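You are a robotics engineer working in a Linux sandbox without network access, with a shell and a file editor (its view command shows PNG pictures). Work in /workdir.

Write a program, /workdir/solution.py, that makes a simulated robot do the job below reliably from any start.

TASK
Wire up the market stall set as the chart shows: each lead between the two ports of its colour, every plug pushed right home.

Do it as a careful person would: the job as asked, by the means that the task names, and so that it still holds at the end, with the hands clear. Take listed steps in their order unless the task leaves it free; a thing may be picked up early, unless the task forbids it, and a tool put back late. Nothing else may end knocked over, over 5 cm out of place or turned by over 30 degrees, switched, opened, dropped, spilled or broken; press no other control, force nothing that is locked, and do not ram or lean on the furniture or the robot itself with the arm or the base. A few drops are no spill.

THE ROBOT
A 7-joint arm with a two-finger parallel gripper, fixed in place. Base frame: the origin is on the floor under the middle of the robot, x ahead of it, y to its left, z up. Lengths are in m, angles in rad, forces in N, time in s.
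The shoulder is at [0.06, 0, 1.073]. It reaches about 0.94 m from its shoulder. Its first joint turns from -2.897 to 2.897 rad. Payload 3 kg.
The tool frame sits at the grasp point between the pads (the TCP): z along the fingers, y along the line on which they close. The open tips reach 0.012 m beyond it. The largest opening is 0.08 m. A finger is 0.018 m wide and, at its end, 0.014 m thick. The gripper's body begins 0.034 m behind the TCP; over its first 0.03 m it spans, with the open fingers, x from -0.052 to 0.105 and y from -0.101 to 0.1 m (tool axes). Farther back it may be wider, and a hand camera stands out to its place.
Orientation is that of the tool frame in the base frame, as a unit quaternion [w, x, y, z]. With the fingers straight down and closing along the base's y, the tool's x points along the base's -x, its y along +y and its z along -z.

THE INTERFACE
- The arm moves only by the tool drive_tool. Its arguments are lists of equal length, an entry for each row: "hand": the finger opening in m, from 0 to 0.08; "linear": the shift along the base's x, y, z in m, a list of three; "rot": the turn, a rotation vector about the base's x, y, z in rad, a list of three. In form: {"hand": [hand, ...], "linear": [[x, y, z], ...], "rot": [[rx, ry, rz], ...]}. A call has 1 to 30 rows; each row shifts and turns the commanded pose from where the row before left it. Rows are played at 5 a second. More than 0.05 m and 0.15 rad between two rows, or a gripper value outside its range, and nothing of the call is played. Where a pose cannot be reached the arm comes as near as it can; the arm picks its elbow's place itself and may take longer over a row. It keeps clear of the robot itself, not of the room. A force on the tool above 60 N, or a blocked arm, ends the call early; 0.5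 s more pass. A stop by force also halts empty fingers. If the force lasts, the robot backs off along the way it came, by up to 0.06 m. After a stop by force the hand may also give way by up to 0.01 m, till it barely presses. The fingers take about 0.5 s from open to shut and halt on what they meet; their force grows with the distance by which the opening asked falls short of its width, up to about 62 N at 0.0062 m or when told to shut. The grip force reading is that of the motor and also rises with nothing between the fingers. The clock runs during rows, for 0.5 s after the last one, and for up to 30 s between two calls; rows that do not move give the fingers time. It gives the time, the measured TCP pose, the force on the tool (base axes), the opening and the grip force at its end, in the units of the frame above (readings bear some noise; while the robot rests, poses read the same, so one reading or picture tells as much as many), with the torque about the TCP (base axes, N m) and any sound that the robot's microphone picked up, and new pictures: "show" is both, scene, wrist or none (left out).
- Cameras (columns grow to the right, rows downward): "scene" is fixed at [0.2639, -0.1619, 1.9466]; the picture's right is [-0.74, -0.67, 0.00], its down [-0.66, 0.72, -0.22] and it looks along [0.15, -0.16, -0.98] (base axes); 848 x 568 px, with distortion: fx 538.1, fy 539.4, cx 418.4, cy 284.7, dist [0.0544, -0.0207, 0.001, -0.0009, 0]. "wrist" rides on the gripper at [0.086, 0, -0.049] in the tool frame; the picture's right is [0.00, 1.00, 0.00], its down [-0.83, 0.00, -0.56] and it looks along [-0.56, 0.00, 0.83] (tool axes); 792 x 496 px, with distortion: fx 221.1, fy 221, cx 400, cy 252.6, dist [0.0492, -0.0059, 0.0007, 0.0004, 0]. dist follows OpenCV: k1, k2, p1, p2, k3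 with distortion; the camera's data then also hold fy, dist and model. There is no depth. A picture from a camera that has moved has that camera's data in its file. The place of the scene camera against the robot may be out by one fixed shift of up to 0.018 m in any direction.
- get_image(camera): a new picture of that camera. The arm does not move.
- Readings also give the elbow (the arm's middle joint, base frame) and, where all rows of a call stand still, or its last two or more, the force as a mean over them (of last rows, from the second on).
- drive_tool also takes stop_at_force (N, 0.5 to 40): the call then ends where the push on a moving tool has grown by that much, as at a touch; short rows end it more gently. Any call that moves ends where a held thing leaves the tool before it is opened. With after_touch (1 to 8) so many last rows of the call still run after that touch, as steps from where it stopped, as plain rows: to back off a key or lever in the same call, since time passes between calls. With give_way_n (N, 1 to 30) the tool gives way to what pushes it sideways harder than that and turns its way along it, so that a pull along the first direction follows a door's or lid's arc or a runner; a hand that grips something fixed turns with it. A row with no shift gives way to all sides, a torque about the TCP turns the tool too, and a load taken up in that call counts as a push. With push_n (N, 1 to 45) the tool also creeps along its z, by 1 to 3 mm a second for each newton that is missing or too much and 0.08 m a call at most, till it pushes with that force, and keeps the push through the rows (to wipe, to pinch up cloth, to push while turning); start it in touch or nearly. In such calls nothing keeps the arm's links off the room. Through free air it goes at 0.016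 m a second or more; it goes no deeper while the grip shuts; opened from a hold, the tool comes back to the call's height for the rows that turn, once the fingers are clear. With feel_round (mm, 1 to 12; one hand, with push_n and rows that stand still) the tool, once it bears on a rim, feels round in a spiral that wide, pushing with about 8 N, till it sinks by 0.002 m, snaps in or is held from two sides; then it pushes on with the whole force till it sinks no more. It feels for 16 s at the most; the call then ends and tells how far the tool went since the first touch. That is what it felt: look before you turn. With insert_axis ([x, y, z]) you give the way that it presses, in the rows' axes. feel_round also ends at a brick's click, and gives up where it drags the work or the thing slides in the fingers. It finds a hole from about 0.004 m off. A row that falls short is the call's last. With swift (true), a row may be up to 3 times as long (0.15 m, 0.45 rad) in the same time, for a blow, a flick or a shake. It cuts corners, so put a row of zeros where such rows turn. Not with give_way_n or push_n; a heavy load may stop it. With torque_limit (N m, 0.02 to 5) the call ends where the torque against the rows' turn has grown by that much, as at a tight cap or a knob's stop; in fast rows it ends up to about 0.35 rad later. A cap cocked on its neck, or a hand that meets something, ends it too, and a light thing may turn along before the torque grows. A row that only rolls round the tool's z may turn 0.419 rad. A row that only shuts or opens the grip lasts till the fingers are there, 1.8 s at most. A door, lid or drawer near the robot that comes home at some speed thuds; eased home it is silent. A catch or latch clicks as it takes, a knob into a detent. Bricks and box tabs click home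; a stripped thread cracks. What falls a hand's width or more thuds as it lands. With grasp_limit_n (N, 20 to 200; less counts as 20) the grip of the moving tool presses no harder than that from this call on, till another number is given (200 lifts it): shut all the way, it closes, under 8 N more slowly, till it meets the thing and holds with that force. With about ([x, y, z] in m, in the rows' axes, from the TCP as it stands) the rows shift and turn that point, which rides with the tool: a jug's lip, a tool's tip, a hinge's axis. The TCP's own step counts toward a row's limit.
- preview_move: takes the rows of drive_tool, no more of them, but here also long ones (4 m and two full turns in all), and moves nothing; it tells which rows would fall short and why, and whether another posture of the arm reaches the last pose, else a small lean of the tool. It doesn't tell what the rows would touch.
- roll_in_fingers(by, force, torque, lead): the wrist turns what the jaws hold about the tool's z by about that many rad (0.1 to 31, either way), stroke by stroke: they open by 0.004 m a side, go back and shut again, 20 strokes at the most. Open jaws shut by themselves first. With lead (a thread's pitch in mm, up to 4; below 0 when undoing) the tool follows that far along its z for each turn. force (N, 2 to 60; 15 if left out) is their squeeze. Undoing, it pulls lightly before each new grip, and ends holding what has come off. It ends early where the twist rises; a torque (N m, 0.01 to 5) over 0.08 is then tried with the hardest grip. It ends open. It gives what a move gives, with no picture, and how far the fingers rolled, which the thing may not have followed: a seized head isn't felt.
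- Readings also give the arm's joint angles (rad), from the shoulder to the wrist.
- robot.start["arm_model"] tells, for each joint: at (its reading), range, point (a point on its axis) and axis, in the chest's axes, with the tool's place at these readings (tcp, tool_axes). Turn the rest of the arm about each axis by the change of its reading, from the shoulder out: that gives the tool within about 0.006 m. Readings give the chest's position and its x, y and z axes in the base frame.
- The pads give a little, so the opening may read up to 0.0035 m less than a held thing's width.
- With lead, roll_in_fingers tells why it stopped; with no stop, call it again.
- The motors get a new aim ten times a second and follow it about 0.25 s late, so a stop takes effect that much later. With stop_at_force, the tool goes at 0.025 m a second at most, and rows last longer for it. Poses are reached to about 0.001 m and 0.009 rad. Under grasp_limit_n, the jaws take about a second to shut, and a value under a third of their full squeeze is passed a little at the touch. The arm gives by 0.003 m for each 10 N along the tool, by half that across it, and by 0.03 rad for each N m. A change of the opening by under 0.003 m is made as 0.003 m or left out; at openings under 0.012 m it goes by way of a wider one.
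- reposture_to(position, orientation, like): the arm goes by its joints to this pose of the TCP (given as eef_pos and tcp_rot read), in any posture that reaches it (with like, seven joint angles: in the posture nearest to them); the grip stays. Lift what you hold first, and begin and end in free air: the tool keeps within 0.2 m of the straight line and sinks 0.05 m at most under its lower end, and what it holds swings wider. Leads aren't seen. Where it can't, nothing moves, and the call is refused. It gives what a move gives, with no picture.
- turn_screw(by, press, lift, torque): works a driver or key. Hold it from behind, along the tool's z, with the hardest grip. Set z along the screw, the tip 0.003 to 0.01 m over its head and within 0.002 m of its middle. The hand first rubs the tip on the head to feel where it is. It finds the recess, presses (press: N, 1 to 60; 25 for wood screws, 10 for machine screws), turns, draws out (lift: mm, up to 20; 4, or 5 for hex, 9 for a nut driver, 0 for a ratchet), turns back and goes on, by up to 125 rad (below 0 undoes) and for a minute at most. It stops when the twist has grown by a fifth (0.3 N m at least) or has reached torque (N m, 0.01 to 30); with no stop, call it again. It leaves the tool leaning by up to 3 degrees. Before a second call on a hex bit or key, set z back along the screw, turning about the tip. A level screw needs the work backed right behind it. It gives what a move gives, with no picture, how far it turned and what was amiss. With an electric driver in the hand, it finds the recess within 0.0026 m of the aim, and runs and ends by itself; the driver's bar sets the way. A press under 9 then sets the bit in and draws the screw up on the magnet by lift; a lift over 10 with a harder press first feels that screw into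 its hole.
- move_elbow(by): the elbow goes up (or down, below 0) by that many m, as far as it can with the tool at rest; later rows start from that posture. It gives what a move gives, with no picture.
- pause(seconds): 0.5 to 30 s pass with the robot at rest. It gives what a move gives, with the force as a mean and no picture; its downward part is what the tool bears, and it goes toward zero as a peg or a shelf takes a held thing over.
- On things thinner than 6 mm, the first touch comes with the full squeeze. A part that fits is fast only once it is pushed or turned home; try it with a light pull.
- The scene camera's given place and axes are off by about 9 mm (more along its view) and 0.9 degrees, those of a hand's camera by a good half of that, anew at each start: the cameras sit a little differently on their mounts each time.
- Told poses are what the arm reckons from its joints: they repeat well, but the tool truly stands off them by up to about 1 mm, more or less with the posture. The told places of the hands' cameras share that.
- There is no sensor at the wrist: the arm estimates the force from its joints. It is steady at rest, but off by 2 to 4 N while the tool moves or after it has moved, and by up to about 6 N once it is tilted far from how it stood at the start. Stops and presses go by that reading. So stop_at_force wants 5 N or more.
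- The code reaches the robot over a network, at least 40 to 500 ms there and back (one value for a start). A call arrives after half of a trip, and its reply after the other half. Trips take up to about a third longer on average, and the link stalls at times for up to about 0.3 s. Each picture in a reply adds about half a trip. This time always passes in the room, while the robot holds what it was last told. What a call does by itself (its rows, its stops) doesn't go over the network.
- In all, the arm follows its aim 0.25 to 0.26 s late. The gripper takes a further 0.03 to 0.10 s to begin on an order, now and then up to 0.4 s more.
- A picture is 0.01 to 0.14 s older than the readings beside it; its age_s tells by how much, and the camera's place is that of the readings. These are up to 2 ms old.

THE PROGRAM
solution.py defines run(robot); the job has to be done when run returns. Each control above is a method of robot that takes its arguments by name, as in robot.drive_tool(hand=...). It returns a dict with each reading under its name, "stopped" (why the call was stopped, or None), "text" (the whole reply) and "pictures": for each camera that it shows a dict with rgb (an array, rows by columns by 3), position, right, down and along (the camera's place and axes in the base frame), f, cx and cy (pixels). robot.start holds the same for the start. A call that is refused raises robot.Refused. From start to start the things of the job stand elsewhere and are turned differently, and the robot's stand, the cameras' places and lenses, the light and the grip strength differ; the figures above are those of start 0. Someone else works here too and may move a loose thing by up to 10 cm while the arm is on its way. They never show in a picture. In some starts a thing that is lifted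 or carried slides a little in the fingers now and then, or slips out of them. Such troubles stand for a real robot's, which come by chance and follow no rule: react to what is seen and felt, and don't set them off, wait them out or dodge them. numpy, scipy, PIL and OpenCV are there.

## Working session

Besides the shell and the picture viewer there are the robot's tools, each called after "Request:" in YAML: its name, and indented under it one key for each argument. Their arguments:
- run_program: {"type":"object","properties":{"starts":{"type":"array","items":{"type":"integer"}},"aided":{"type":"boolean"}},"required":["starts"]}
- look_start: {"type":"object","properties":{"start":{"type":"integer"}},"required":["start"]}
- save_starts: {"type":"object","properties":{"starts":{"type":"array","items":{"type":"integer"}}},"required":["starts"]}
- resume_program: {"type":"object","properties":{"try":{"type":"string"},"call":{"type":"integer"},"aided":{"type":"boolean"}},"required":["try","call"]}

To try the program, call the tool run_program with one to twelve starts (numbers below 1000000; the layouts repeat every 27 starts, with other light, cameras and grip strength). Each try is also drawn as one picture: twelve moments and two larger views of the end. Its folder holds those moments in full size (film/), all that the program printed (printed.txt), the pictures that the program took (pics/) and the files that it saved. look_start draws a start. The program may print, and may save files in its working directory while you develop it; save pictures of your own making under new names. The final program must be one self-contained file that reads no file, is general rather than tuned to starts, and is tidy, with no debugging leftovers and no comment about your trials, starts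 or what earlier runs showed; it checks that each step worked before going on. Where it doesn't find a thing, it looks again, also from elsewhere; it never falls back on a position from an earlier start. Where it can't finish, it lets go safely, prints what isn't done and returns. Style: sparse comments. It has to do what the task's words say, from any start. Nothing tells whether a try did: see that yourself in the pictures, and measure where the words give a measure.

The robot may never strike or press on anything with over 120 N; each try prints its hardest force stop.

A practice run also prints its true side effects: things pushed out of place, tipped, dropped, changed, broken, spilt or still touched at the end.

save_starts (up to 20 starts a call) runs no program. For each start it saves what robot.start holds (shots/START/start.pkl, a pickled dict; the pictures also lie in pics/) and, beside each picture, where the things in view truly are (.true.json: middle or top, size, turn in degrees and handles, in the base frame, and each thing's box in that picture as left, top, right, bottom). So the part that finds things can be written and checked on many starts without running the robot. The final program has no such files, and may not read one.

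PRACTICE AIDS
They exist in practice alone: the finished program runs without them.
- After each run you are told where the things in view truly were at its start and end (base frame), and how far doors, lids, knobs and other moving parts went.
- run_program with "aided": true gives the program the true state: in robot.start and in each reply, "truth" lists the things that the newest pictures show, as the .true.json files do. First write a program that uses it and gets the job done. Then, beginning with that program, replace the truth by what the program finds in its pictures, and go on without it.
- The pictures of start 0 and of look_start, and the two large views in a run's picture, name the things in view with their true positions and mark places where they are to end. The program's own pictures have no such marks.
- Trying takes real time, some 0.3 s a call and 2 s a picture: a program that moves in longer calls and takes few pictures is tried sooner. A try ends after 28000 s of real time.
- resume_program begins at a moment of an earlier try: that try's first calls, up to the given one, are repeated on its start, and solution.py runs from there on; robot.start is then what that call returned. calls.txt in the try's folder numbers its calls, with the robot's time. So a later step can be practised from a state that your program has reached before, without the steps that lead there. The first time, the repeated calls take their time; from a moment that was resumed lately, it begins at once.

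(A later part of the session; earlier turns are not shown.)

```bash
cd /workdir && cat src/75_fitter* src/80_job*
```

```text
# ---------------------------------------------------------------- plugging

# plug: how the plug will lie in the fingers, for a grip from which it can go into its port
Grip = namedtuple("Grip", "place axes opening width plug")


def cable_between(left, right):
    """Roughly how a lead lies between its left and its right plug."""
    share = np.linspace(0, 1, 50)[:, None]
    weights = np.hstack([(1 - share) ** 3, 3 * share * (1 - share) ** 2, 3 * share ** 2 * (1 - share), share ** 3])
    for pull in np.arange(0.05, 0.3, 0.01):
        points = weights @ [left.at(0), left.at(-pull) + 0.02 * left.axes[:, 1],
                            right.at(-pull) - 0.02 * right.axes[:, 1], right.at(0)]
        if np.linalg.norm(np.diff(points, axis=0), axis=1).sum() > LEAD_LENGTH:
            break
    return points


class Nook:
    """A lying plug and what is round it, as a steep and a close view show them."""

    def __init__(self, scout, plug, views):
        self.arm, self.stall, self.views = scout.arm, scout.stall, views
        self.others = [other for other in scout.lying if other is not plug]
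        seen = fit_plug(plug, views, LYING)
        dbg("  plug", np.round(self.stall.local(seen.place) * 1e3 - [0, 0, plug.kind.height * 500], 1), np.round(np.degrees(wrap(seen.angles - [self.stall.yaw, 0, 0])), 1), round(seen.match, 2))  #DBG
        # Shade under a plug makes it seem to dip a little.
        rise = seen.place[2] - self.stall.level - plug.kind.height / 2
        pitch = seen.angles[1] * (rise > 0.0014 and not -0.035 < seen.angles[1] < 0.08)
        height = self.stall.level + (plug.kind.height + BODY * abs(pitch)) / 2
        self.plug = Plug(plug.colour, np.r_[seen.place[:2], height], [seen.yaw, pitch, 0])
        self.trace = trace_cable(views[0], self.plug, self.stall.level)
        self.own = [seen.corners(0.0012), seen.tail(0.0025)]
        self.own += [point + CORNERS * [0.008, CABLE + 0.003, CABLE + 0.002] @ frame(yaw).T for point, yaw in self.trace]

    def clutter(self, points):
        return occupied(points, self.views, self.own)

    def squared(self, skew, hold):
        """The plug once fingers that close at this angle to it have turned it their way and squeezed it ahead."""
        plug, pivot = self.plug, hold.along + 0.005 + 0.01 * abs(skew)
        middle = plug.at(pivot) + turn(skew * UP) @ (plug.at(BODY / 2 + 0.01 * abs(skew)) - plug.at(pivot))
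        return Plug(plug.colour, middle, plug.angles + [skew, 0, 0])

    def grips(self, hold):
        """The grips that can plug it in, then those that can only move it."""
        def grip(point, yaw, tilt, lift, width):
            yaw += np.pi * (abs(wrap(yaw - bearing(point - self.arm.shoulder))) > 1.9)
            place = np.r_[point[:2], self.stall.level + lift + finger_drop(tilt)]
            return Grip(place, tool_axes(yaw, tilt), max(width + SPARE_OPENING, 0.013), width, None)

        plug, width, over_cable = self.plug, self.plug.kind.width, CABLE + 0.001
        holds = [hold._replace(roll=0.0)]
        if hold.along > 0 and plug.kind.height > 2.5 * CABLE:
            holds.append(Hold(hold.tilt, hold.along + 0.001, over_cable))
        astray = wrap(self.stall.yaw - plug.yaw)
        for skew, way in itertools.product(np.copysign(1, astray) * np.array([0, 0.25, 0.5, -0.3, 0.7]), holds):
            if abs(astray - skew) < 1.7:
                held = self.squared(skew, way)
                yield Grip(*hold_pose(held, way), width + SPARE_OPENING + 0.021 * abs(skew), width, held)
        for tilt in (0.1, 0.5):
            for lift, along in itertools.product((0.002, over_cable), (0.012, 0.022, 0.003)):
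                yield grip(plug.at(along), plug.yaw, tilt, lift, width)
            for point, yaw in self.trace[2::3]:
                yield grip(point, yaw, tilt - 0.05, 0.0004, CABLE)

    def room_for(self, place, axes, opening=0.024):
        hand = np.r_[HAND, finger_points(opening)]
        return min(self.stall.hand_room(place + np.outer([0, 0.02, 0.04], UP), axes, hand), self.arm.reach_left(place, axes))

    def in_jaws(self, place, axes, opening):
        """How much of the leads lies under or between the open fingers, or under the hand."""
        half = opening / 2 + 0.013
        jaws = place + lattice(np.linspace(-0.009, 0.009, 7), np.arange(-half, half, 0.002),
                               np.linspace(-0.004, 0.012, 7)) @ axes.T
        clears_cable = jaws[:, 2].min() > self.stall.level + CABLE
        jaws = jaws[jaws[:, 2] > self.stall.level + 0.0015] + clears_cable * CABLE / 2 * UP
        hand = place + np.r_[HAND, finger_points(opening)] @ axes.T
        return self.clutter(jaws).sum() + 100 * sum(other.gap(hand) < 0.002 for other in self.others)

    def choose_grip(self, hold, misses):
        """The first grip with room for the hand and nothing else in the jaws, or the least hampered."""
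        rated = [(max(self.in_jaws(*grip[:3]), 4), order, grip) for order, grip in enumerate(self.grips(hold))
                 if self.room_for(*grip[:3]) > 0.003]
        dbg("  grips", *["%s%d" % ("D" + "k" * int((g.opening - g.width - 0.005) / 0.005) if g.plug else "c" if g.width == CABLE else "b", c) for c, _, g in (rated[:1] + sorted(rated)[misses ** 2 % len(rated):][:1] if rated else [])], "trace", len(self.trace))  #DBG
        return sorted(rated)[misses ** 2 % len(rated)][2] if rated else None

    def way_out(self, grip):
        """How far to draw the plug back so that nothing lies over it ahead of the fingers."""
        plug = self.plug
        held = (grip.place - plug.place) @ plug.axes[:, 0]
        tip = BODY / 2 + plug.kind.nose
        above = lattice(np.arange(held, tip + 0.003, 0.002), np.arange(-0.014, 0.015, 0.004), np.arange(0.003, 0.04, 0.002))
        found = above[self.clutter(plug.place + above @ plug.axes.T)]
        return min(tip - np.percentile(found[:, 0], 10) + 0.012, 0.09) if len(found) > 3 else 0.0

    def laid_at(self, grip, spot):
        """The tool's pose with the plug laid down on a spot, turned to face the devices."""
        azimuth = bearing(spot - self.arm.shoulder)
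        twist = wrap(bearing(np.cross(grip.axes[:, 1], UP)) - azimuth)
        turned = frame(np.clip(twist + wrap(self.stall.yaw - (grip.plug or self.plug).yaw), -1.9, 1.9) - twist)
        return np.r_[(spot + turned @ (grip.place - self.plug.place))[:2], grip.place[2] + 0.0015], turned @ grip.axes

    def free_spot(self, grip, port):
        """A bare place near by and near the port, where the plug can be taken up again."""
        stall, plug = self.stall, self.plug
        drawn = grip.place - self.way_out(grip) * heading(plug.yaw)
        round_it = lattice(np.arange(-0.04, 0.03, 0.003), np.arange(-0.033, 0.034, 0.003), (0.002, 0.008, 0.016, 0.024))
        fingers = lattice(*[np.arange(-0.015, 0.016, 0.003)] * 2, np.arange(-0.006, 0.025, 0.004))
        sprung = stall.yaw + np.clip(0.7 * wrap(plug.yaw - stall.yaw), -0.9, 0.9)
        fast_ends = [mate.at(-BODY) for mate in stall.ports if mate.colour == plug.colour and mate.filled]
        spots = []
        for ahead, left in lattice(np.arange(-0.25, -0.06, 0.025), np.arange(-0.1, 0.101, 0.025)):
            spot = stall.at(ahead, stall.local(plug.place)[1] + left, plug.kind.height / 2)
            laid = self.laid_at(grip, spot)
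            again = [hold_pose(Plug(plug.colour, spot, [yaw, 0, 0]), TABLE_HOLDS[0]) for yaw in (stall.yaw, sprung)]
            way = np.linalg.norm(spot - plug.place)
            if way < 0.02 or self.room_for(*laid) < 0.008:
                continue
            trouble = (sum(self.room_for(*pose) < 0.012 for pose in again)
                       + sum(other.gap(again[0][0] + HAND @ again[0][1].T) < 0.004 for other in self.others)
                       + self.clutter(np.r_[spot[:2], stall.level] + round_it @ stall.axes.T).sum() / 50
                       + self.clutter(drawn + 0.025 * heading(bearing(laid[0] - drawn)) + fingers).sum() / 80
                       + 10 * max(0.42 - np.linalg.norm((spot - self.arm.shoulder)[:2]), 0)
                       + 100 * sum(max(np.linalg.norm(spot - end) - 0.72 * LEAD_LENGTH, 0) for end in fast_ends))
            spots.append((trouble + way + 1.5 * np.linalg.norm((spot - port.at(-0.12))[:2]), len(spots), laid))
        return min(spots)[2] if spots else (drawn + 0.0015 * UP, grip.axes)


class Fitter(Scout):
    def __init__(self, arm, stall):
        super().__init__(arm, stall)
        self.ends, self.misses = {}, 0

    def loose(self, colour):
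        return sorted((plug for plug in self.lying if plug.colour == colour), key=lambda p: -self.stall.local(p.place)[1])

    def next_lead(self, colours):
        """The first lead of the order in which the fewest plugs and cables have another lead across them."""
        def harm(ends, plugs):
            if len(ends) < 2:
                return 0.0
            cable = cable_between(*ends)
            gaps = [np.linalg.norm((cable - plug.at(0.005))[:, :2], axis=1).min() for plug in plugs]
            return np.exp(-np.square(gaps) / 0.035 ** 2).sum()

        def seated(colour):
            return [Plug(colour, p.at(-BODY / 2), [p.yaw, 0, 0]) for p in self.stall.ports if p.colour == colour]

        cost = {(a, b): harm(seated(a), self.loose(b)) + 0.8 * harm(self.loose(b), self.loose(a))
                + 1.5 * ((b, a) in self.overlaps) for a, b in itertools.permutations(colours, 2)}
        return min(itertools.permutations(colours), key=lambda order: sum(map(cost.get, itertools.combinations(order, 2))))[0]

    def find_plugs(self, colour):
        def all_found():
            return len(self.loose(colour)) >= len(self.stall.free(colour))

        self.sweep(lambda: self.loose(colour))
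        if known := self.loose(colour):
            self.look_down(np.mean([plug.place for plug in known], 0) - 0.045 * self.stall.axes[:, 1] * (len(known) == 1))
        self.sweep(all_found)
        self.sweep(all_found, (0.45, 0.17, -0.17, -0.42), -0.1)
        return self.loose(colour)

    def moves(self, plugs, ports):
        """Plugs with their ports, left to left. First comes an open port near by, unless the way crosses the other plug."""
        def left(thing):
            return self.stall.local(thing.place)[1]

        if len(plugs) < 2:
            return [(plugs[0], min(ports, key=lambda port: abs(left(port) - left(plugs[0]))))]
        inward = [left(plugs[0]) - left(ports[0]), left(ports[1]) - left(plugs[1])]
        cost = [np.linalg.norm(plug.place - port.place) + 10 * max(way - 0.02, 0) - 0.3 * has_room(self.arm, port, 0.001)
                for plug, port, way in zip(plugs, ports, inward)]
        return [(plugs[i], ports[i]) for i in np.argsort(cost)]

    def pick(self, grip, onward):
        """Takes hold, provided that the arm can go on from there to the onward pose."""
        arm = self.arm
        # Coming with a little more lean than the grip needs lets the arm turn its wrist over in good time.
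        above = (grip.place + 0.02 * UP, grip.axes @ turn([0, -0.08 * bool(grip.plug), 0]))
        rest = [grip[:2], (grip.place + 0.05 * UP, grip.axes), onward]
        if not arm.can_follow(self.route(*above) + rest):
            self.unwind(grip.place)
            if not arm.can_follow(self.route(*above) + rest):
                return False
        if arm.follow(self.route(*above), hand=grip.opening, step=0.025):
            free = arm.force[2]
            arm.go(grip.place + (arm.aim - arm.place) * [1, 1, 0.5], grip.axes, step=0.005, stop_at_force=12)
            if arm.place[2] - grip.place[2] < 0.004:
                if arm.force[2] - free > 5:
                    arm.go(arm.place + 0.0005 * UP)
                arm.shut(PLUG_SQUEEZE)
                if max(grip.width - 0.0035, EMPTY) < arm.width < grip.width + 0.005:
                    return True
        self.let_go()
        return False

    def let_go(self):
        arm = self.arm
        across, along = arm.aim_axes.T[1:]
        arm.go(hand=min(max(arm.width, CABLE) + 0.009, 0.08), rest=2)
        arm.carried = arm.carried[:0]
        arm.go(arm.aim + 0.03 * (UP - across * across[2]) - 0.02 * along, step=0.02)

    def lay_down(self, place, axes):
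        """If a cable goes taut on the way, the plug is put down short of the place."""
        arm = self.arm
        if arm.width > EMPTY:
            if not arm.follow(self.route(place + 0.02 * UP, axes), step=0.02, stop_at_force=TAUT):
                place = np.r_[(arm.place + 0.02 * heading(bearing(arm.force)))[:2], place[2]]
            arm.go(place, step=0.005, stop_at_force=8)
        self.let_go()

    def mouth_of(self, port, patches):
        """The port as one view shows it, which shares the errors of the arm's present posture."""
        shifts, weights = [], []
        mates = self.stall.on(*(SCREWED_DOWN if port.device in SCREWED_DOWN else [port.device]))
        for patch, mate in itertools.product(patches, mates):
            eye, rays = mate.local(patch["view"].place), patch["view"].rays(patch["quad"]) @ mate.axes
            shift = (eye - rays * eye[0] / rays[:, :1]).mean(0)
            most = 0.003 if port.device in SCREWED_DOWN else 0.0015
            if np.linalg.norm(shift) < most and abs(mate.local(patch["pose"][:3])[0]) < 4 * most:
                shifts.append(shift)
                weights.append(1 / (0.04 ** 2 + eye[1] ** 2) ** 2)
        dbg("  sight", [np.round(s[1:] * 1e3, 2).tolist() for s in shifts], [np.round(port.local(p["pose"][:3]) * 1e3, 1).tolist() for p in patches if np.linalg.norm(p["pose"][:3] - port.place) < 0.04])  #DBG
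        return port.moved(port.at(*np.average(shifts, 0, weights))) if shifts else None

    def carry_to(self, port, held, hold):
        """Brings the held plug in sight of its port, with its cable hanging off to one side, and finds the mouth."""
        arm, kind = self.arm, KINDS[port.colour]
        axes = tool_axes(port.yaw, hold.tilt)
        loop = np.mean([p.place for p in self.lying + self.stall.ports if p.colour == port.colour and p is not port], 0)
        patches = []
        for left in np.copysign(1, port.local(loop)[1]) * np.array([0.04, -0.04, 0.085, -0.085]):
            place = port.at(-BODY / 2 - kind.nose - 0.025, left, 0.036) - axes @ held
            while arm.clearance(place, axes) < 0.012 or arm.reach_left(place, axes) < 0.008:
                place = place - 0.01 * port.axes[:, 0]
            arrived = arm.follow(self.route(place, axes), step=0.02, look=True, stop_at_force=TAUT)
            if not arrived or arm.width < kind.width - 0.003:
                return None
            seen = find_patches(arm.view)
            patches += seen
            if mouth := self.mouth_of(port, seen):
                return mouth
            if port.device not in SCREWED_DOWN and self.place_loose(port, patches, 2):
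                return port
        return port if port.device in SCREWED_DOWN else None

    def slip_of(self, colour, held, hold):
        """How far the held plug seems to have slid in the fingers, in tool axes; small amounts are not to be trusted."""
        arm = self.arm
        axes = arm.axes @ tool_axes(0.0, hold.tilt).T
        expected = arm.place + arm.axes @ held
        seen = max((fit_plug(Plug(colour, expected + rise * UP, [bearing(axes[:, 0]), 0, 0]), [arm.picture()], HELD)
                    for rise in (0, 0.004, -0.004)), key=lambda fit: fit.match)
        rise = seen.place[2] - expected[2]
        dbg("  held", np.round((seen.place - expected) @ axes * 1e3, 2), np.round(np.degrees(seen.angles[1:]), 1), round(seen.match, 2))  #DBG
        return rise * UP @ arm.axes * (seen.match > 0.55 and abs(rise) > 0.0016)

    def insert(self, held, port, hold):
        """Carries the held plug to its port and pushes it in; False if it is still in the hand or lost."""
        arm = self.arm
        mouth = self.carry_to(port, held, hold)
        if not mouth:
            return False
        ahead = tool_axes(0.0, hold.tilt)[0]
        tip = held + self.slip_of(port.colour, held, hold) + (BODY / 2 + KINDS[port.colour].nose) * ahead
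        socket = Socket(arm, mouth, tip, hold)
        if not socket.enter():
            return False
        port.home = port.snapped = socket.push_home(FIRM_PUSH)
        if not (port.home or socket.holds()):
            socket.leave()
            return False
        arm.go(arm.place)
        self.let_go()
        port.filled, port.roll = True, hold.roll
        if not port.home:
            self.check(port)
        return True

    def press(self, port, plug, most):
        """Takes a plug that stands out of its port and presses it in."""
        arm = self.arm
        port.filled = False
        hold = best_hold(arm, port, PRESS_HOLDS)[0]
        place, axes = hold_pose(plug, hold)
        above = place + 0.025 * frame(port.yaw, 0, hold.roll)[:, 2] - 0.004 * port.axes[:, 0]
        if min(arm.clearance(place, axes), arm.clearance(above, axes)) > -0.001:
            if self.travel(above, axes, hand=plug.kind.width + 0.01, look=True):
                arm.go(place + (arm.aim - arm.place), axes, step=0.005, stop_at_force=10)
                arm.shut(PLUG_SQUEEZE)
            if abs(arm.width - plug.kind.width) < 0.003:
                socket = Socket(arm, port, (plug.at(BODY + plug.kind.nose) - arm.place) @ arm.axes, hold)
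                socket.advance(socket.usual_push)
                if socket.snapped or not port.snapped:
                    port.snapped = socket.push_home(most)
                port.pressed, port.roll = socket.peak > 8, hold.roll
                arm.go(arm.place)
            self.let_go()
        port.filled = True

    def check(self, port):
        """Looks closely at a port, and presses home a plug that stands out of it."""
        for most in (FIRM_PUSH, FIRM_PUSH, 1.3 * FIRM_PUSH, None):
            plug, gap = self.seated(port, [self.look_at_seat(port, left) for left in (0.06, -0.06)])
            if plug is None:
                return port.vacate()
            port.filled, port.home = True, gap < port.allowed_gap and (port.snapped or not most)
            if port.home or not most:
                return None
            if not self.make_room(port, 0.0):
                self.press(port, plug, most)

    def make_room(self, port, margin):
        return port.colour in self.ends and not has_room(self.arm, port, margin) and self.ends[port.colour].make_room()

    def look_closely(self, plug, insist):
        stall = self.stall
        if np.linalg.norm(plug.place - self.steep_view.place) > 0.24:
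            self.steep_view = self.look_from(plug.place + stall.axes @ [-0.015, -0.045, 0.11], stall.yaw, 0.05)
        yaw = stall.yaw + np.clip(wrap(plug.yaw - stall.yaw), -1.4, 1.4)
        close_view = self.look_from(plug.at(0) + (CARRY_HEIGHT - 0.005) * UP, yaw, 0.5, hand=0.04)
        if insist or fit_plug(plug, [close_view], LYING).match > 0.25:
            return Nook(self, plug, [self.steep_view, close_view])
        return None

    def fit_one(self, plugs, ports, failures):
        """One go at one plug of a lead."""
        for plug, port in self.moves(plugs, ports)[::-1 if failures // 3 % 2 else 1]:
            dbg("  port", self.stall.ports.index(port))  #DBG
            if failures < 2 and self.make_room(port, 0.001 if port.device == "drawer" else 0.003):
                return
            nook = self.look_closely(plug, insist=failures % 2)
            if nook is None:
                return
            hold = best_hold(self.arm, port, TABLE_HOLDS)[0]
            if grip := nook.choose_grip(hold, self.misses):
                self.handle(plug, port, nook, hold, grip)
                return

    def handle(self, plug, port, nook, hold, grip):
        """Takes a plug into its port, or else to where it can be taken better."""
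        arm = self.arm
        before_port = hold_pose(Plug(port.colour, port.at(-0.035), [port.yaw, 0, 0]), hold)
        onward = before_port if grip.plug else nook.free_spot(grip, port)
        self.misses += 1
        if not self.pick(grip, onward):
            return
        taken = grip.plug or nook.plug
        held = (taken.place - arm.place) @ arm.axes * [1, 0, 1]
        arm.carried = (np.r_[taken.corners(), [taken.at(BODY + plug.kind.nose)]] - arm.place) @ arm.axes
        if back := nook.way_out(grip):
            dbg("  DRAW%.0f" % (back * 1e3))  #DBG
            if not arm.go(arm.aim + 0.002 * UP - back * heading(nook.plug.yaw), step=0.008, stop_at_force=TAUT):
                arm.go(arm.aim + 0.015 * heading(nook.plug.yaw), step=0.005)
                self.let_go()
                return
        self.misses = 0
        if grip.plug and abs(arm.width + PAD_GIVE - grip.width) < 0.001:
            if self.insert(held, port, hold):
                self.lying.remove(plug)
                return
            dbg("  FAIL")  #DBG
        place, axes = nook.free_spot(grip, port) if grip.plug else onward
        dbg("  SHIFT" + ("c" if grip.width == CABLE else "b"), np.round(self.stall.local(place)[:2] * 1e3))  #DBG
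        self.lay_down(place, axes)
        plug.place = place + axes @ grip.axes.T @ (plug.place - grip.place)
        if grip.plug and port.device not in SCREWED_DOWN:
            self.look_at_port(port)

    def fit_lead(self, colour):
        failures = self.misses = 0
        while failures < 8 and (ports := self.stall.free(colour)):
            dbg("==", colour, failures, "t=%.0f" % self.arm.reply["time"])  #DBG
            plugs = self.find_plugs(colour)
            if not plugs:
                return
            self.fit_one(plugs, ports, failures)
            failures = failures + 1 if self.stall.free(colour) == ports else 0

    def inspect(self, ports):
        stall = self.stall
        ports = sorted(ports, key=lambda port: -stall.local(port.place)[1] * stall.local(self.arm.aim)[1])
        views = [self.look_at_seat(port, 0.0) for port in ports[:-1:2] + ports[-1:]]
        for port in ports:
            nearest = sorted(views, key=lambda view: np.linalg.norm(view.place - port.place))[:2]
            if self.seated(port, nearest)[1] > port.allowed_gap or not port.home:
                self.check(port)


# ---------------------------------------------------------------- the job

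def find_ends(fitter, patches):
    drawer, printer, *_, modem, battery = fitter.stall.ports
    for port, neighbour in ((drawer, printer), (battery, modem)):
        if not fitter.place_loose(port, patches, 3):
            if not fitter.place_loose(port, patches, 1) and port is battery:
                fitter.look_at_battery()
            fitter.look_at_port(port)
        if port.place is None:
            raise Stuck(f"the {port.device}'s port was not found")
        fitter.ends[port.colour] = LooseEnd(fitter, port, neighbour)


def wire_up(fitter):
    stall, battery = fitter.stall, fitter.ends["red"]
    battery.make_room()
    for _ in range(3):
        colours = [colour for colour in KINDS if stall.free(colour)]
        if colours:
            fitter.sweep(lambda: False)
        while colours:
            colour = fitter.next_lead(colours)
            colours.remove(colour)
            fitter.fit_lead(colour)
        dbg("== inspect 0")  #DBG
        fitter.inspect(stall.ports)
        if all(port.home for port in stall.ports):
            break
        if len(LOG) > 500: break  #DBG
    if not battery.in_place(battery.port):
        battery.put_back()
        fitter.inspect([battery.neighbour])
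    for end in fitter.ends.values():
        if not end.in_place(end.port):
            print(f"Not done: the {end.port.device} is not back in its place.")
    for port in stall.ports:
        if not port.home:
            print(f"Not done: no plug is home in the {port.device}'s {port.colour} port.")


def run(robot):
    arm = Arm(robot)
    dbg_start(arm)  #DBG
    try:
        stall, patches = survey(arm)
        arm.stall, fitter = stall, Fitter(arm, stall)
        STATE.update(stall=stall, arm=arm)  #DBG
        find_ends(fitter, patches)
        wire_up(fitter)
        fitter.travel(stall.at(-0.2, np.clip(stall.local(arm.aim)[1], -0.25, 0.25), 0.25), tool_axes(stall.yaw, 0.1))
    except (Stuck, robot.Refused) as reason:
        print(f"Not done: the stall is not wired up, as {reason}.")
        arm.go(hand=min(arm.width + 0.01, 0.08), rest=2)
        arm.go(arm.aim + 0.08 * UP - 0.04 * arm.aim_axes[:, 2])
    finally:  #DBG
        dbg_end(arm)  #DBG
```

```bash
cd /workdir && cat src/10_core* src/50_survey* src/60_scout*
```

```text
"""Wires up the stall: each lead goes between the two ports of its colour."""
import itertools
from collections import namedtuple
from functools import cached_property

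import cv2
import numpy as np
from scipy.optimize import least_squares
from scipy.spatial.transform import Rotation

UP = np.array([0.0, 0.0, 1.0])

# hue and hue range in degrees, hole in square mm, plug body and nose in m, the rolls at which it goes in
Kind = namedtuple("Kind", "hue hues hole width height nose rolls", defaults=[(0.0,)])
KINDS = {
    "orange": Kind(21, (11, 35), 143, 0.015, 0.015, 0.013),
    "blue": Kind(218, (195, 250), 103, 0.017, 0.010, 0.009),
    "green": Kind(117, (85, 165), 100, 0.017, 0.010, 0.009),
    "yellow": Kind(45, (35, 72), 143, 0.015, 0.015, 0.013),
    "red": Kind(0, (-30, 11), 48, 0.012, 0.012, 0.010, (0.0, 0.3, -0.3, 0.45, -0.45, 0.58, -0.58)),
}
# the chart's devices and their ports, from left to right
CHART = {"drawer": ["orange"], "printer": ["orange", "blue"], "till": ["blue", "green", "yellow"],
         "reader": ["green"], "modem": ["yellow", "red"], "battery": ["red"]}
SCREWED_DOWN = ("printer", "reader", "modem")
PORT_PITCH = 0.06
BODY = 0.028
CABLE = 0.004
BEVEL = 0.0006
PORT_HEIGHT = 0.040
SEAT_GAP = 0.0013
LEAD_LENGTH = 0.41

# the fingers' lean, their place ahead of the body's rear end and above its underside, and the plug's roll
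Hold = namedtuple("Hold", "tilt along lift roll", defaults=[0.0014, 0.0])
TABLE_HOLDS = [Hold(0.55, 0.001), Hold(0.585, -0.004)]
PRESS_HOLDS = [Hold(0.78, -0.001, -0.004), *TABLE_HOLDS]
SPARE_OPENING = 0.007
PAD_GIVE = 0.0013
EMPTY = 0.0007
# forces in N; a plug that is held lightly can line itself up with its port
PLUG_SQUEEZE = 32
FULL_SQUEEZE = 200
GENTLE_PUSH = 12
FIRM_PUSH = 34
TAUT = 11
CARRY_HEIGHT = 0.075
SAFE_HEIGHT = 0.32
# how far a device may be left from where it stood
MOST_SHIFT = 0.042
MOST_SWING = np.radians(25)


class Stuck(Exception):
    pass


# ---------------------------------------------------------------- geometry

def heading(yaw):
    return np.array([np.cos(yaw), np.sin(yaw), 0.0])


def bearing(v):
    return float(np.arctan2(v[1], v[0]))


def wrap(angle, period=2 * np.pi):
    return (angle + period / 2) % period - period / 2


def turn(rotvec):
    return cv2.Rodrigues(np.asarray(rotvec, float))[0]


def spin_between(axes, goal_axes):
    return Rotation.from_matrix(goal_axes @ axes.T).as_rotvec()


def frame(yaw, pitch=0.0, roll=0.0):
    """Columns: ahead, left, up. Positive pitch dips the nose."""
    return turn([0, 0, yaw]) @ turn([0, pitch, 0]) @ turn([roll, 0, 0])


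def tool_axes(yaw, tilt, roll=0.0):
    """Fingers down, leaning ahead by tilt, with the camera behind them."""
    return frame(yaw, 0.0, roll) @ turn([0, np.pi - tilt, 0])


def box_gap(points, box):
    """Least distance from the points to a box given by two corners; below zero inside it."""
    out = np.maximum(np.subtract(box[0], points), np.subtract(points, box[1]))
    return (np.linalg.norm(np.maximum(out, 0), axis=-1) + np.minimum(out.max(-1), 0)).min()


def lattice(*ticks):
    return np.array(list(itertools.product(*ticks)), float)


def sample(image, uv):
    uv = np.asarray(uv, np.float32)
    flat = uv.reshape(-1, 2)
    padded = np.zeros((-(-max(len(flat), 1) // 256) * 256, 2), np.float32)
    padded[:len(flat)] = flat
    out = cv2.remap(image, padded.reshape(-1, 256, 2), None, cv2.INTER_LINEAR)
    return out.reshape((-1,) + image.shape[2:])[:len(flat)].reshape(uv.shape[:-1] + image.shape[2:])


def disc(radius):
    return cv2.getStructuringElement(cv2.MORPH_ELLIPSE, (2 * radius + 1, 2 * radius + 1))


# ---------------------------------------------------------------- camera

class Lens:
    """What is learnt about the wrist camera: its error on the mount and its colour cast."""

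    def __init__(self):
        self.error = np.zeros(6)
        self.white = None


class View:
    def __init__(self, picture, lens):
        self.lens = lens
        self.rgb = np.asarray(picture["rgb"], np.uint8)
        self.told_place = np.array(picture["position"], float)
        axes = np.column_stack([picture["right"], picture["down"], picture["along"]])
        self.told_axes = Rotation.from_matrix(axes).as_matrix()
        self.focal = np.array([picture["f"], picture.get("fy", picture["f"])], float)
        self.middle = np.array([picture["cx"], picture["cy"]], float)
        self.dist = np.array(picture.get("dist", np.zeros(5)), float)

    @property
    def place(self):
        return self.told_place + self.told_axes @ self.lens.error[:3]

    @property
    def axes(self):
        return self.told_axes @ turn(self.lens.error[3:])

    def distort(self, n):
        k1, k2, p1, p2, k3 = self.dist
        x, y = n[..., 0], n[..., 1]
        r2 = np.minimum(x * x + y * y, 6.0)
        gain = 1 + r2 * (k1 + r2 * (k2 + r2 * k3))
        return np.stack([x * gain + 2 * p1 * x * y + p2 * (r2 + 2 * x * x),
                         y * gain + p1 * (r2 + 2 * y * y) + 2 * p2 * x * y], -1)

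    def to_pixels(self, n):
        return self.distort(n) * self.focal + self.middle

    def to_plane(self, uv):
        target = (np.asarray(uv, float) - self.middle) / self.focal
        n = target.copy()
        for _ in range(10):
            n += 0.9 * (target - self.distort(n))
        return n

    def project(self, points):
        c = (points - self.place) @ self.axes
        return self.to_pixels(np.clip(c[..., :2] / np.maximum(c[..., 2:], 1e-4), -9, 9))

    def rays(self, uv):
        n = self.to_plane(uv)
        return np.concatenate([n, np.ones_like(n[..., :1])], -1) @ self.axes.T

    def on_level(self, uv, z):
        d = self.rays(uv)
        return self.place + d * (z - self.place[2]) / np.minimum(d[..., 2:], -1e-3)

    def shows(self, uv, margin=2):
        size = np.array(self.rgb.shape[1::-1])
        return np.all((uv > margin) & (uv < size - 1 - margin), -1)

    @cached_property
    def hsv(self):
        rgb = cv2.GaussianBlur(np.float32(self.rgb), (0, 0), 0.6)
        white = grey_of(self.rgb) if self.lens.white is None else self.lens.white
        hsv = cv2.cvtColor(rgb * np.float32(white.mean() / white / 255), cv2.COLOR_RGB2HSV)
        hsv[..., 0] = (hsv[..., 0] + 60) % 360 - 60
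        return hsv

    def mask(self, hues, saturation=0.33, fringe=3):
        """Pixels of these hues, without the dim fringe that blur and reflections add."""
        h, s, v = np.moveaxis(self.hsv, -1, 0)
        strong = s * v > np.maximum(0.1, 0.42 * cv2.dilate(s * v, disc(fringe)))
        return np.uint8((h >= hues[0]) & (h < hues[1]) & (s > saturation) & strong)

    @cached_property
    def leads(self):
        return {colour: np.float32(self.mask(kind.hues)) for colour, kind in KINDS.items()}

    def tint(self, colour, around):
        """1 for the colour as it looks among the given pixels, 0 for any shade of grey."""
        low, high = np.maximum(around.min(0), 0).astype(int), np.maximum(around.max(0), 0).astype(int) + 1
        part = np.s_[low[1]:high[1], low[0]:high[0]]
        pixels = self.rgb[part][self.leads[colour][part] > 0]
        if len(pixels) < 10:
            return np.zeros(self.rgb.shape[:2], np.float32)
        return contrast(self.rgb, np.median(pixels, 0), self.lens.white)


def contrast(rgb, colour, ground):
    weights = colour - ground * (colour @ ground) / (ground @ ground)
    return np.float32(rgb) @ np.float32(weights / max(weights @ colour, 1.0))


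def grey_of(rgb):
    """The commonest pale tint in a picture, which is that of the table."""
    px = rgb[::4, ::4].reshape(-1, 3).astype(float)
    px = px[(px.min(1) > 0.7 * px.max(1)) & (px.min(1) > 70) & (px.max(1) < 250)]
    if len(px) < 100:
        return np.ones(3)
    tint = px / px.mean(1, keepdims=True)
    grey = np.median(tint, 0)
    for _ in range(4):
        gap = np.linalg.norm(tint - grey, axis=1)
        grey = tint[gap <= np.percentile(gap, 40)].mean(0)
    return grey


# ---------------------------------------------------------------- stall

# boxes in the frame of a device's first port: ahead, left, up
BODIES = {
    "drawer": [((0.0, -0.07, -0.04), (0.28, 0.15, 0.055))],
    "printer": [((0.0, -0.096, -0.04), (0.18, 0.036, 0.17))],
    "till": [((0.0, -0.181, -0.04), (0.18, 0.061, 0.22))],
    "reader": [((0.0, -0.046, -0.04), (0.15, 0.046, 0.08))],
    "modem": [((0.0, -0.09, -0.04), (0.05, 0.03, 0.073)), ((0.034, -0.079, 0.07), (0.042, 0.019, 0.126)),
              ((0.01, -0.112, -0.04), (0.04, 0.05, -0.035))],
    "battery": [((0.0, -0.123, -0.04), (0.2, 0.037, 0.09))],
}
SEATED_PLUG = ((-0.045, -0.009, -0.008), (0.0, 0.009, 0.008))
HANDLE = np.array([0.13, -0.043, 0.118])


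class Port:
    def __init__(self, colour, device, place=None, yaw=0.0):
        self.colour, self.device, self.place, self.yaw = colour, device, place, yaw
        self.vacate()

    def vacate(self):
        self.filled = self.snapped = self.pressed = self.home = False
        self.roll = 0.0

    @property
    def allowed_gap(self):
        """The more surely a plug was felt to be home, the less weight has a small gap in the pictures."""
        return SEAT_GAP * (3 if self.snapped and self.pressed else 1)

    @property
    def axes(self):
        return frame(self.yaw)

    def at(self, ahead, left=0.0, up=0.0):
        return self.place + self.axes @ [ahead, left, up]

    def local(self, points):
        return (points - self.place) @ self.axes

    def moved(self, place, yaw=None):
        return Port(self.colour, self.device, place, self.yaw if yaw is None else yaw)


class Stall:
    """The row of devices. Its frame lies on the table, under the faces of those that are screwed down."""

    def __init__(self, inner_places):
        self.ports = [Port(colour, device) for device, colours in CHART.items() for colour in colours]
        for port, place in zip(self.ports[1:], inner_places):
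            port.place = place
        middle, self.yaw = row_frame(np.array([port.place for port in self.on(*SCREWED_DOWN)]))
        till_yaw = row_frame(np.array([port.place for port in self.on("till")]))[1]
        for port in self.ports:
            port.yaw = till_yaw if port.device == "till" else self.yaw
        self.origin, self.axes = middle - PORT_HEIGHT * UP, frame(self.yaw)
        self.level = self.origin[2]

    def on(self, *devices):
        return [port for port in self.ports if port.device in devices]

    def free(self, colour):
        return [port for port in self.ports if port.colour == colour and not port.filled]

    def at(self, ahead, left, up):
        return self.origin + self.axes @ [ahead, left, up]

    def local(self, points):
        return (points - self.origin) @ self.axes

    def is_plausible(self):
        steps = [np.linalg.norm(a.place - b.place) for a, b in zip(self.ports, self.ports[1:]) if a.device == b.device]
        return (np.allclose(steps, PORT_PITCH, atol=0.005)
                and all(abs(self.local(port.place)[0]) < 0.004 for port in self.on(*SCREWED_DOWN)))

    def put(self, port, place, yaw):
        """Notes a port's new pose; the other ports of its device go along."""
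        before, after = port.moved(port.place), port.moved(place, yaw)
        for mate in self.on(port.device):
            mate.place, mate.yaw = place if mate is port else after.at(*before.local(mate.place)), yaw

    def shift(self, device, way):
        for port in self.on(device):
            port.place = port.place + way

    def boxes(self, supposed=None):
        """What stands in the hand's way, each with the port that fixes it. One device may be supposed elsewhere."""
        yield from ((port, SEATED_PLUG) for port in self.ports if port.filled)
        for device, boxes in BODIES.items():
            port = supposed if supposed and supposed.device == device else self.on(device)[0]
            if port.place is not None:
                yield from ((port, box) for box in boxes)

    def clearance(self, points, supposed=None):
        return min(box_gap(port.local(points), box) for port, box in self.boxes(supposed))

    def hand_room(self, places, axes, points=HAND, supposed=None):
        """Least distance to the devices with the TCP at each of the places."""
        places, gaps = np.array(places)[:, None], [0.05]
        for port, box in self.boxes(supposed):
            if box_gap(port.local(places - 0.08 * axes[:, 2]), box) < 0.18:
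                corners = port.place + lattice(*zip(*box)) @ port.axes.T
                gaps += [box_gap(port.local(places + points @ axes.T), box), box_gap((corners - places) @ axes, HAND_BODY)]
        return min(gaps)


def find_row(arm):
    """The table's rough level, and the middle and heading of the row of leads."""
    first = arm.picture()
    height = arm.place[2]
    out = bearing(arm.place - arm.shoulder)
    for azimuth in (None, 0.0, 0.7, -0.7):
        if azimuth is not None:
            out = azimuth
            first = arm.look(np.r_[(arm.shoulder + 0.38 * heading(out))[:2], height], tool_axes(out, 0.0))
        aside = heading(out - np.copysign(np.pi / 2, out))
        second = arm.look(arm.aim + 0.12 * aside, tool_axes(0.5 * out, -0.1), hand=0.08)
        level, points = locate_leads(first, second)
        if len(points) >= 80:
            return (level, *row_frame(points))
    raise Stuck("the leads were not found")


def match_chart(groups, poses, yaw):
    """The stall, if the sightings hold the ports between the drawer and the battery in the chart's order."""
    local = poses[:, :3] @ frame(yaw)
    order = [i for i in np.argsort(-local[:, 1]) if abs(local[i, 2] - np.median(local[:, 2])) < 0.005]
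    best, least = None, 60
    for chosen in map(list, itertools.combinations(order, 2 * len(KINDS) - 2)):
        stall = Stall(poses[chosen, :3])
        cost = sum(unlikeness(groups[i], port.colour) for i, port in zip(chosen, stall.ports[1:]))
        if cost < least and stall.is_plausible():
            best, least = stall, cost
    dbg("chart", least, len(order), len(groups))  #DBG
    return best


def survey(arm):
    """The stall with its fixed ports, and all the sightings of ports."""
    level, middle, yaw = find_row(arm)
    middle[2] = level
    arm.lens.white = grey_of(arm.look(middle + frame(yaw) @ [0.08, 0, 0.22], tool_axes(yaw, 0.15)).rgb)
    patches, views = find_patches(arm.view), []

    def look(place, towards, tilt):
        axes = tool_axes(towards, arm.easy_tilt(place, tilt))
        place = arm.within_reach(place, axes)
        if not arm.go(place, axes, look=True):
            arm.go(np.r_[arm.aim[:2], level + SAFE_HEIGHT] - 0.05 * heading(yaw))
            arm.unwind(np.r_[place[:2], level + SAFE_HEIGHT] - 0.05 * heading(yaw))
            arm.go(place, axes, look=True)
        views.append(arm.picture())
        patches.extend(find_patches(views[-1]))

    def sighted():
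        return np.array([group[0]["pose"] for group in group_patches(patches, level)]).reshape(-1, 4)

    for sides, height in (((0.27, -0.25), 0.17), ((0.4, 0.13, -0.13, -0.36), 0.2)):
        for side in sides:
            poses = sighted()
            if len(poses) >= 3:
                yaw += np.median(wrap(poses[:, 3] - yaw))
                middle += heading(yaw) * (np.median((poses[:, :3] - middle) @ heading(yaw)) - 0.25)
            look(middle + frame(yaw) @ [0.08, side, height], yaw, 0.4)
        poses = sighted()
        if len(poses) < 4:
            continue
        # Close views with the hand turned various ways tell the camera's error from the ports' places.
        yaw += np.median(wrap(poses[:, 3] - yaw))
        local = poses[:, :3] @ frame(yaw)
        local = local[np.abs(local[:, 0] - np.median(local[:, 0])) < 0.12]
        stations = np.linspace(local[:, 1].min() + 0.02, local[:, 1].max() - 0.02, 10)
        swings = [(0.45, 0.25, 0.09), (-0.45, 0.65, 0.055), (0.45, 0.65, 0.055), (-0.45, 0.25, 0.09)]
        for i, side in enumerate(stations):
            swing, tilt, rise = (0.0, 0.5, 0.05) if i in (0, len(stations) - 1) else swings[i % 4]
            front = local[np.abs(local[:, 1] - side) < 0.2, 0].min(initial=np.median(local[:, 0]))
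            target = frame(yaw) @ [front, side, np.median(local[:, 2]) + rise]
            look(target - (0.1 if swing else 0.08) * heading(yaw + swing), yaw + swing, tilt)
        arm.lens.white = np.median([grey_of(view.rgb[:len(view.rgb) // 2]) for view in views], 0)
        groups = [group for group in group_patches(patches, level) if len(group) > 1]
        stall = match_chart(groups, adjust(groups, arm.lens), yaw) if calibrate(arm, views, groups) else None
        dbg("cal", arm.lens.error, [len(g) for g in groups], [(round(float(g[0]["hue"])), round(float(g[0]["hole"]))) for g in groups])  #DBG
        if stall:
            return stall, patches
    raise Stuck("the ports were not found")


def find_handle(view, stall, near):
    """The battery's port as told by the orange bar of its handle, or None."""
    ahead, left = np.mgrid[-0.16:0.16:0.001, -0.16:0.16:0.001]
    points = np.r_[near[:2], stall.level + PORT_HEIGHT + HANDLE[2]] + np.stack([ahead, left, 0 * left], -1) @ stall.axes.T
    mask = sample(view.leads["orange"] + view.leads["red"], view.project(points))
    guesses = []
    for yaw in np.radians(np.arange(-60, 61, 2)):
        bar = np.zeros((131, 131), np.float32)
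        fill_hull(bar, (CORNERS * [20, 112, 0] @ frame(yaw).T)[:, 1::-1] + 65, 1)
        _, score, _, cell = cv2.minMaxLoc(cv2.filter2D(mask, -1, (2 * bar - cv2.dilate(bar, disc(7))) / bar.sum()))
        guesses.append((score, stall.yaw + yaw, cell))
    score, yaw, cell = max(guesses)
    dbg("handle", score, np.degrees(yaw - stall.yaw), stall.local(points[cell[::-1]]))  #DBG
    return stall.ports[-1].moved(points[cell[::-1]] - frame(yaw) @ HANDLE, yaw) if score > 0.45 else None


# ---------------------------------------------------------------- moving and looking

class Scout:
    """Moves the hand about the stall and keeps track of what is loose there."""

    def __init__(self, arm, stall):
        self.arm, self.stall = arm, stall
        self.lying, self.overlaps, self.steep_view = [], set(), None

    def route(self, place, axes):
        """Waypoints to a pose that keep above the leads and off the devices."""
        arm, stall = self.arm, self.stall
        ends = [(arm.aim, arm.aim_axes), (place, axes)]
        needed = min(0.012, *(arm.clearance(*end) - 0.002 for end in ends))
        for front in (1.0, -0.06, -0.1, -0.15, -0.22):
            route = []
            for end, end_axes in ends:
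                ahead, left, up = stall.local(end)
                route.append((stall.at(min(ahead, front), left, max(up, CARRY_HEIGHT)), end_axes))
            route.append(ends[1])
            if arm.is_clear(route, needed):
                break
        return route

    def unwind(self, towards):
        """Rises, with whatever lean the wrist allows, and takes up an easy posture again."""
        arm, stall = self.arm, self.stall
        start, end = (stall.at(min(p[0], -0.17), p[1], SAFE_HEIGHT) for p in map(stall.local, (arm.aim, towards)))
        for tilt in (0.75, 0.2, 1.1):
            axes = tool_axes(bearing(start - arm.shoulder), tilt)
            arm.follow(self.route(arm.within_reach(start, axes), axes))
            if stall.local(arm.place)[2] > 0.22:
                return arm.unwind(arm.within_reach(end, tool_axes(0.0, 0.0)))

    def travel(self, place, axes, **options):
        if self.arm.follow(self.route(place, axes), **options):
            return True
        self.unwind(place)
        return self.arm.follow(self.route(place, axes), **options)

    def look_from(self, place, yaw, tilt, hand=0.08):
        """The hand goes wide open, so that no plug can catch behind the fingers."""
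        axes = tool_axes(yaw, self.arm.easy_tilt(place, tilt))
        place = self.arm.within_reach(place, axes)
        while self.arm.clearance(place, axes) < 0.02:
            place = place - 0.01 * self.stall.axes[:, 0]
        self.travel(place, axes, hand=hand, look=True)
        return self.arm.picture()

    def note_plugs(self, view, left):
        stall = self.stall
        ahead, side = np.mgrid[-0.34:0.02:0.001, left - 0.22:left + 0.22:0.001]
        ground = stall.origin + np.stack([ahead, side, 0 * side], -1) @ stall.axes.T
        plugs = spot_plugs(view, ground)
        self.overlaps.update(overlaps(view, ground))

        def in_view(plug):
            sight = plug.place + np.outer(np.linspace(0, 0.5, 30), view.place - plug.place)
            return (abs(stall.local(plug.place)[1] - left) < 0.19 and view.shows(view.project(plug.corners())).all()
                    and stall.clearance(sight) > 0.002)

        plugs = list(filter(in_view, plugs))
        kept = [p for p in self.lying if not in_view(p) and not any(q.is_at(p) for q in plugs)]
        self.lying = []
        for colour in KINDS:
            known = [plug for plug in plugs + kept if plug.colour == colour]
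            self.lying += sorted(known, key=lambda plug: plug.match < 0.7)[:len(stall.free(colour))]
        dbg("  plugs", *["%s%s %.0f m%.2f" % (p.colour[0], np.round(stall.local(p.place)[:2] * 1e3), np.degrees(wrap(p.yaw - stall.yaw)), p.match) for p in plugs])  #DBG

    def look_down(self, point, height=0.115):
        """Takes a steep view of a point on the table and notes the plugs that it shows."""
        stall = self.stall
        place = np.r_[point[:2], stall.level + height] - 0.015 * stall.axes[:, 0]
        self.steep_view = self.look_from(place, stall.yaw, 0.05)
        self.note_plugs(self.steep_view, stall.local(point)[1])

    def sweep(self, enough, sides=(0.33, 0.0, -0.33), ahead=-0.17):
        if self.stall.local(self.arm.aim)[1] < 0:
            sides = sides[::-1]
        for side in sides:
            if not enough():
                self.look_down(self.stall.at(ahead, side, 0), height=0.16)

    def likely_place(self, port):
        """Where a loose port was last seen, or else a place past its end of the row."""
        if port.place is not None:
            return port.place
        return self.stall.ports[1].at(0, 0.13) if port.device == "drawer" else self.stall.ports[-2].at(0, -0.11)

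    def place_loose(self, port, patches, sightings):
        """Takes the pose of a loose device from its port's patches, if there are enough of them."""
        stall = self.stall
        others = [other.place for other in stall.ports if other.device != port.device and other.place is not None]
        for group in group_patches(patches, stall.level):
            place = group[0]["pose"][:3]
            if (len(group) >= sightings and np.linalg.norm(place - self.likely_place(port)) < 0.18
                    and np.linalg.norm(others - place, axis=1).min() > 0.04 and unlikeness(group, port.colour) < 20):
                pose = adjust([group], self.arm.lens)[0]
                if abs(pose[2] - stall.level - PORT_HEIGHT) < 0.004:
                    stall.put(port, pose[:3], pose[3])
                    dbg("loose", port.colour, len(group), np.round(stall.local(port.place) * 1e3, 1), np.degrees(port.yaw - stall.yaw))  #DBG
                    return True
        return False

    def look_at_port(self, port):
        patches = []
        for swing, back in ((0.4, 0.07), (-0.3, 0.07), (0.0, 0.16), (0.5, 0.12), (-0.5, 0.12), (0.15, 0.08)):
            yaw = port.yaw + swing
            place = self.likely_place(port) + 0.06 * UP - (back + 0.08 * (port.place is None)) * heading(yaw)
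            patches += find_patches(self.look_from(place, yaw, 0.45))
            if self.place_loose(port, patches, 2):
                return True
            self.place_loose(port, patches, 1)
        return False

    def look_at_battery(self):
        """Finds the battery by its handle, which shows even when the modem hides its port."""
        modem, port = self.stall.ports[-2:]
        for side, back in ((-0.14, 0.05), (-0.2, 0.1), (-0.07, 0.1)):
            view = self.look_from(modem.at(-back, side, 0.3), self.stall.yaw, 0.1)
            found = find_handle(view, self.stall, modem.at(0.12, -0.14))
            if found:
                self.stall.put(port, found.place, found.yaw)
                return True
        return False

    def look_at_seat(self, port, left):
        return self.look_from(port.at(-0.04, left, 0.1), self.stall.yaw, 0.2, hand=0.06)

    def seated(self, port, views):
        """The plug that the views show in a port, and how far it stands out."""
        patch, plug = fit_seated(port, views)
        face = patch.place if patch.match > 0.6 else port.place
        if port.device not in SCREWED_DOWN and np.linalg.norm(face - port.place) > 0.0015:
            lone = len(self.stall.on(port.device)) == 1
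            self.stall.put(port, np.r_[face[:2], port.place[2]], patch.yaw if lone else port.yaw)
        gap = (face - plug.at(BODY)) @ port.axes[:, 0]
        dbg("  seat", port.colour, "%.1f m%.2f %.2f" % (gap * 1e3, plug.match, patch.match), np.round(port.local(plug.at(BODY)) * 1e3, 1))  #DBG
        likely = port.snapped and abs(gap) < 0.003
        return (plug, gap) if plug.match > (0.3 if likely else 0.55) else (None, np.inf)
```

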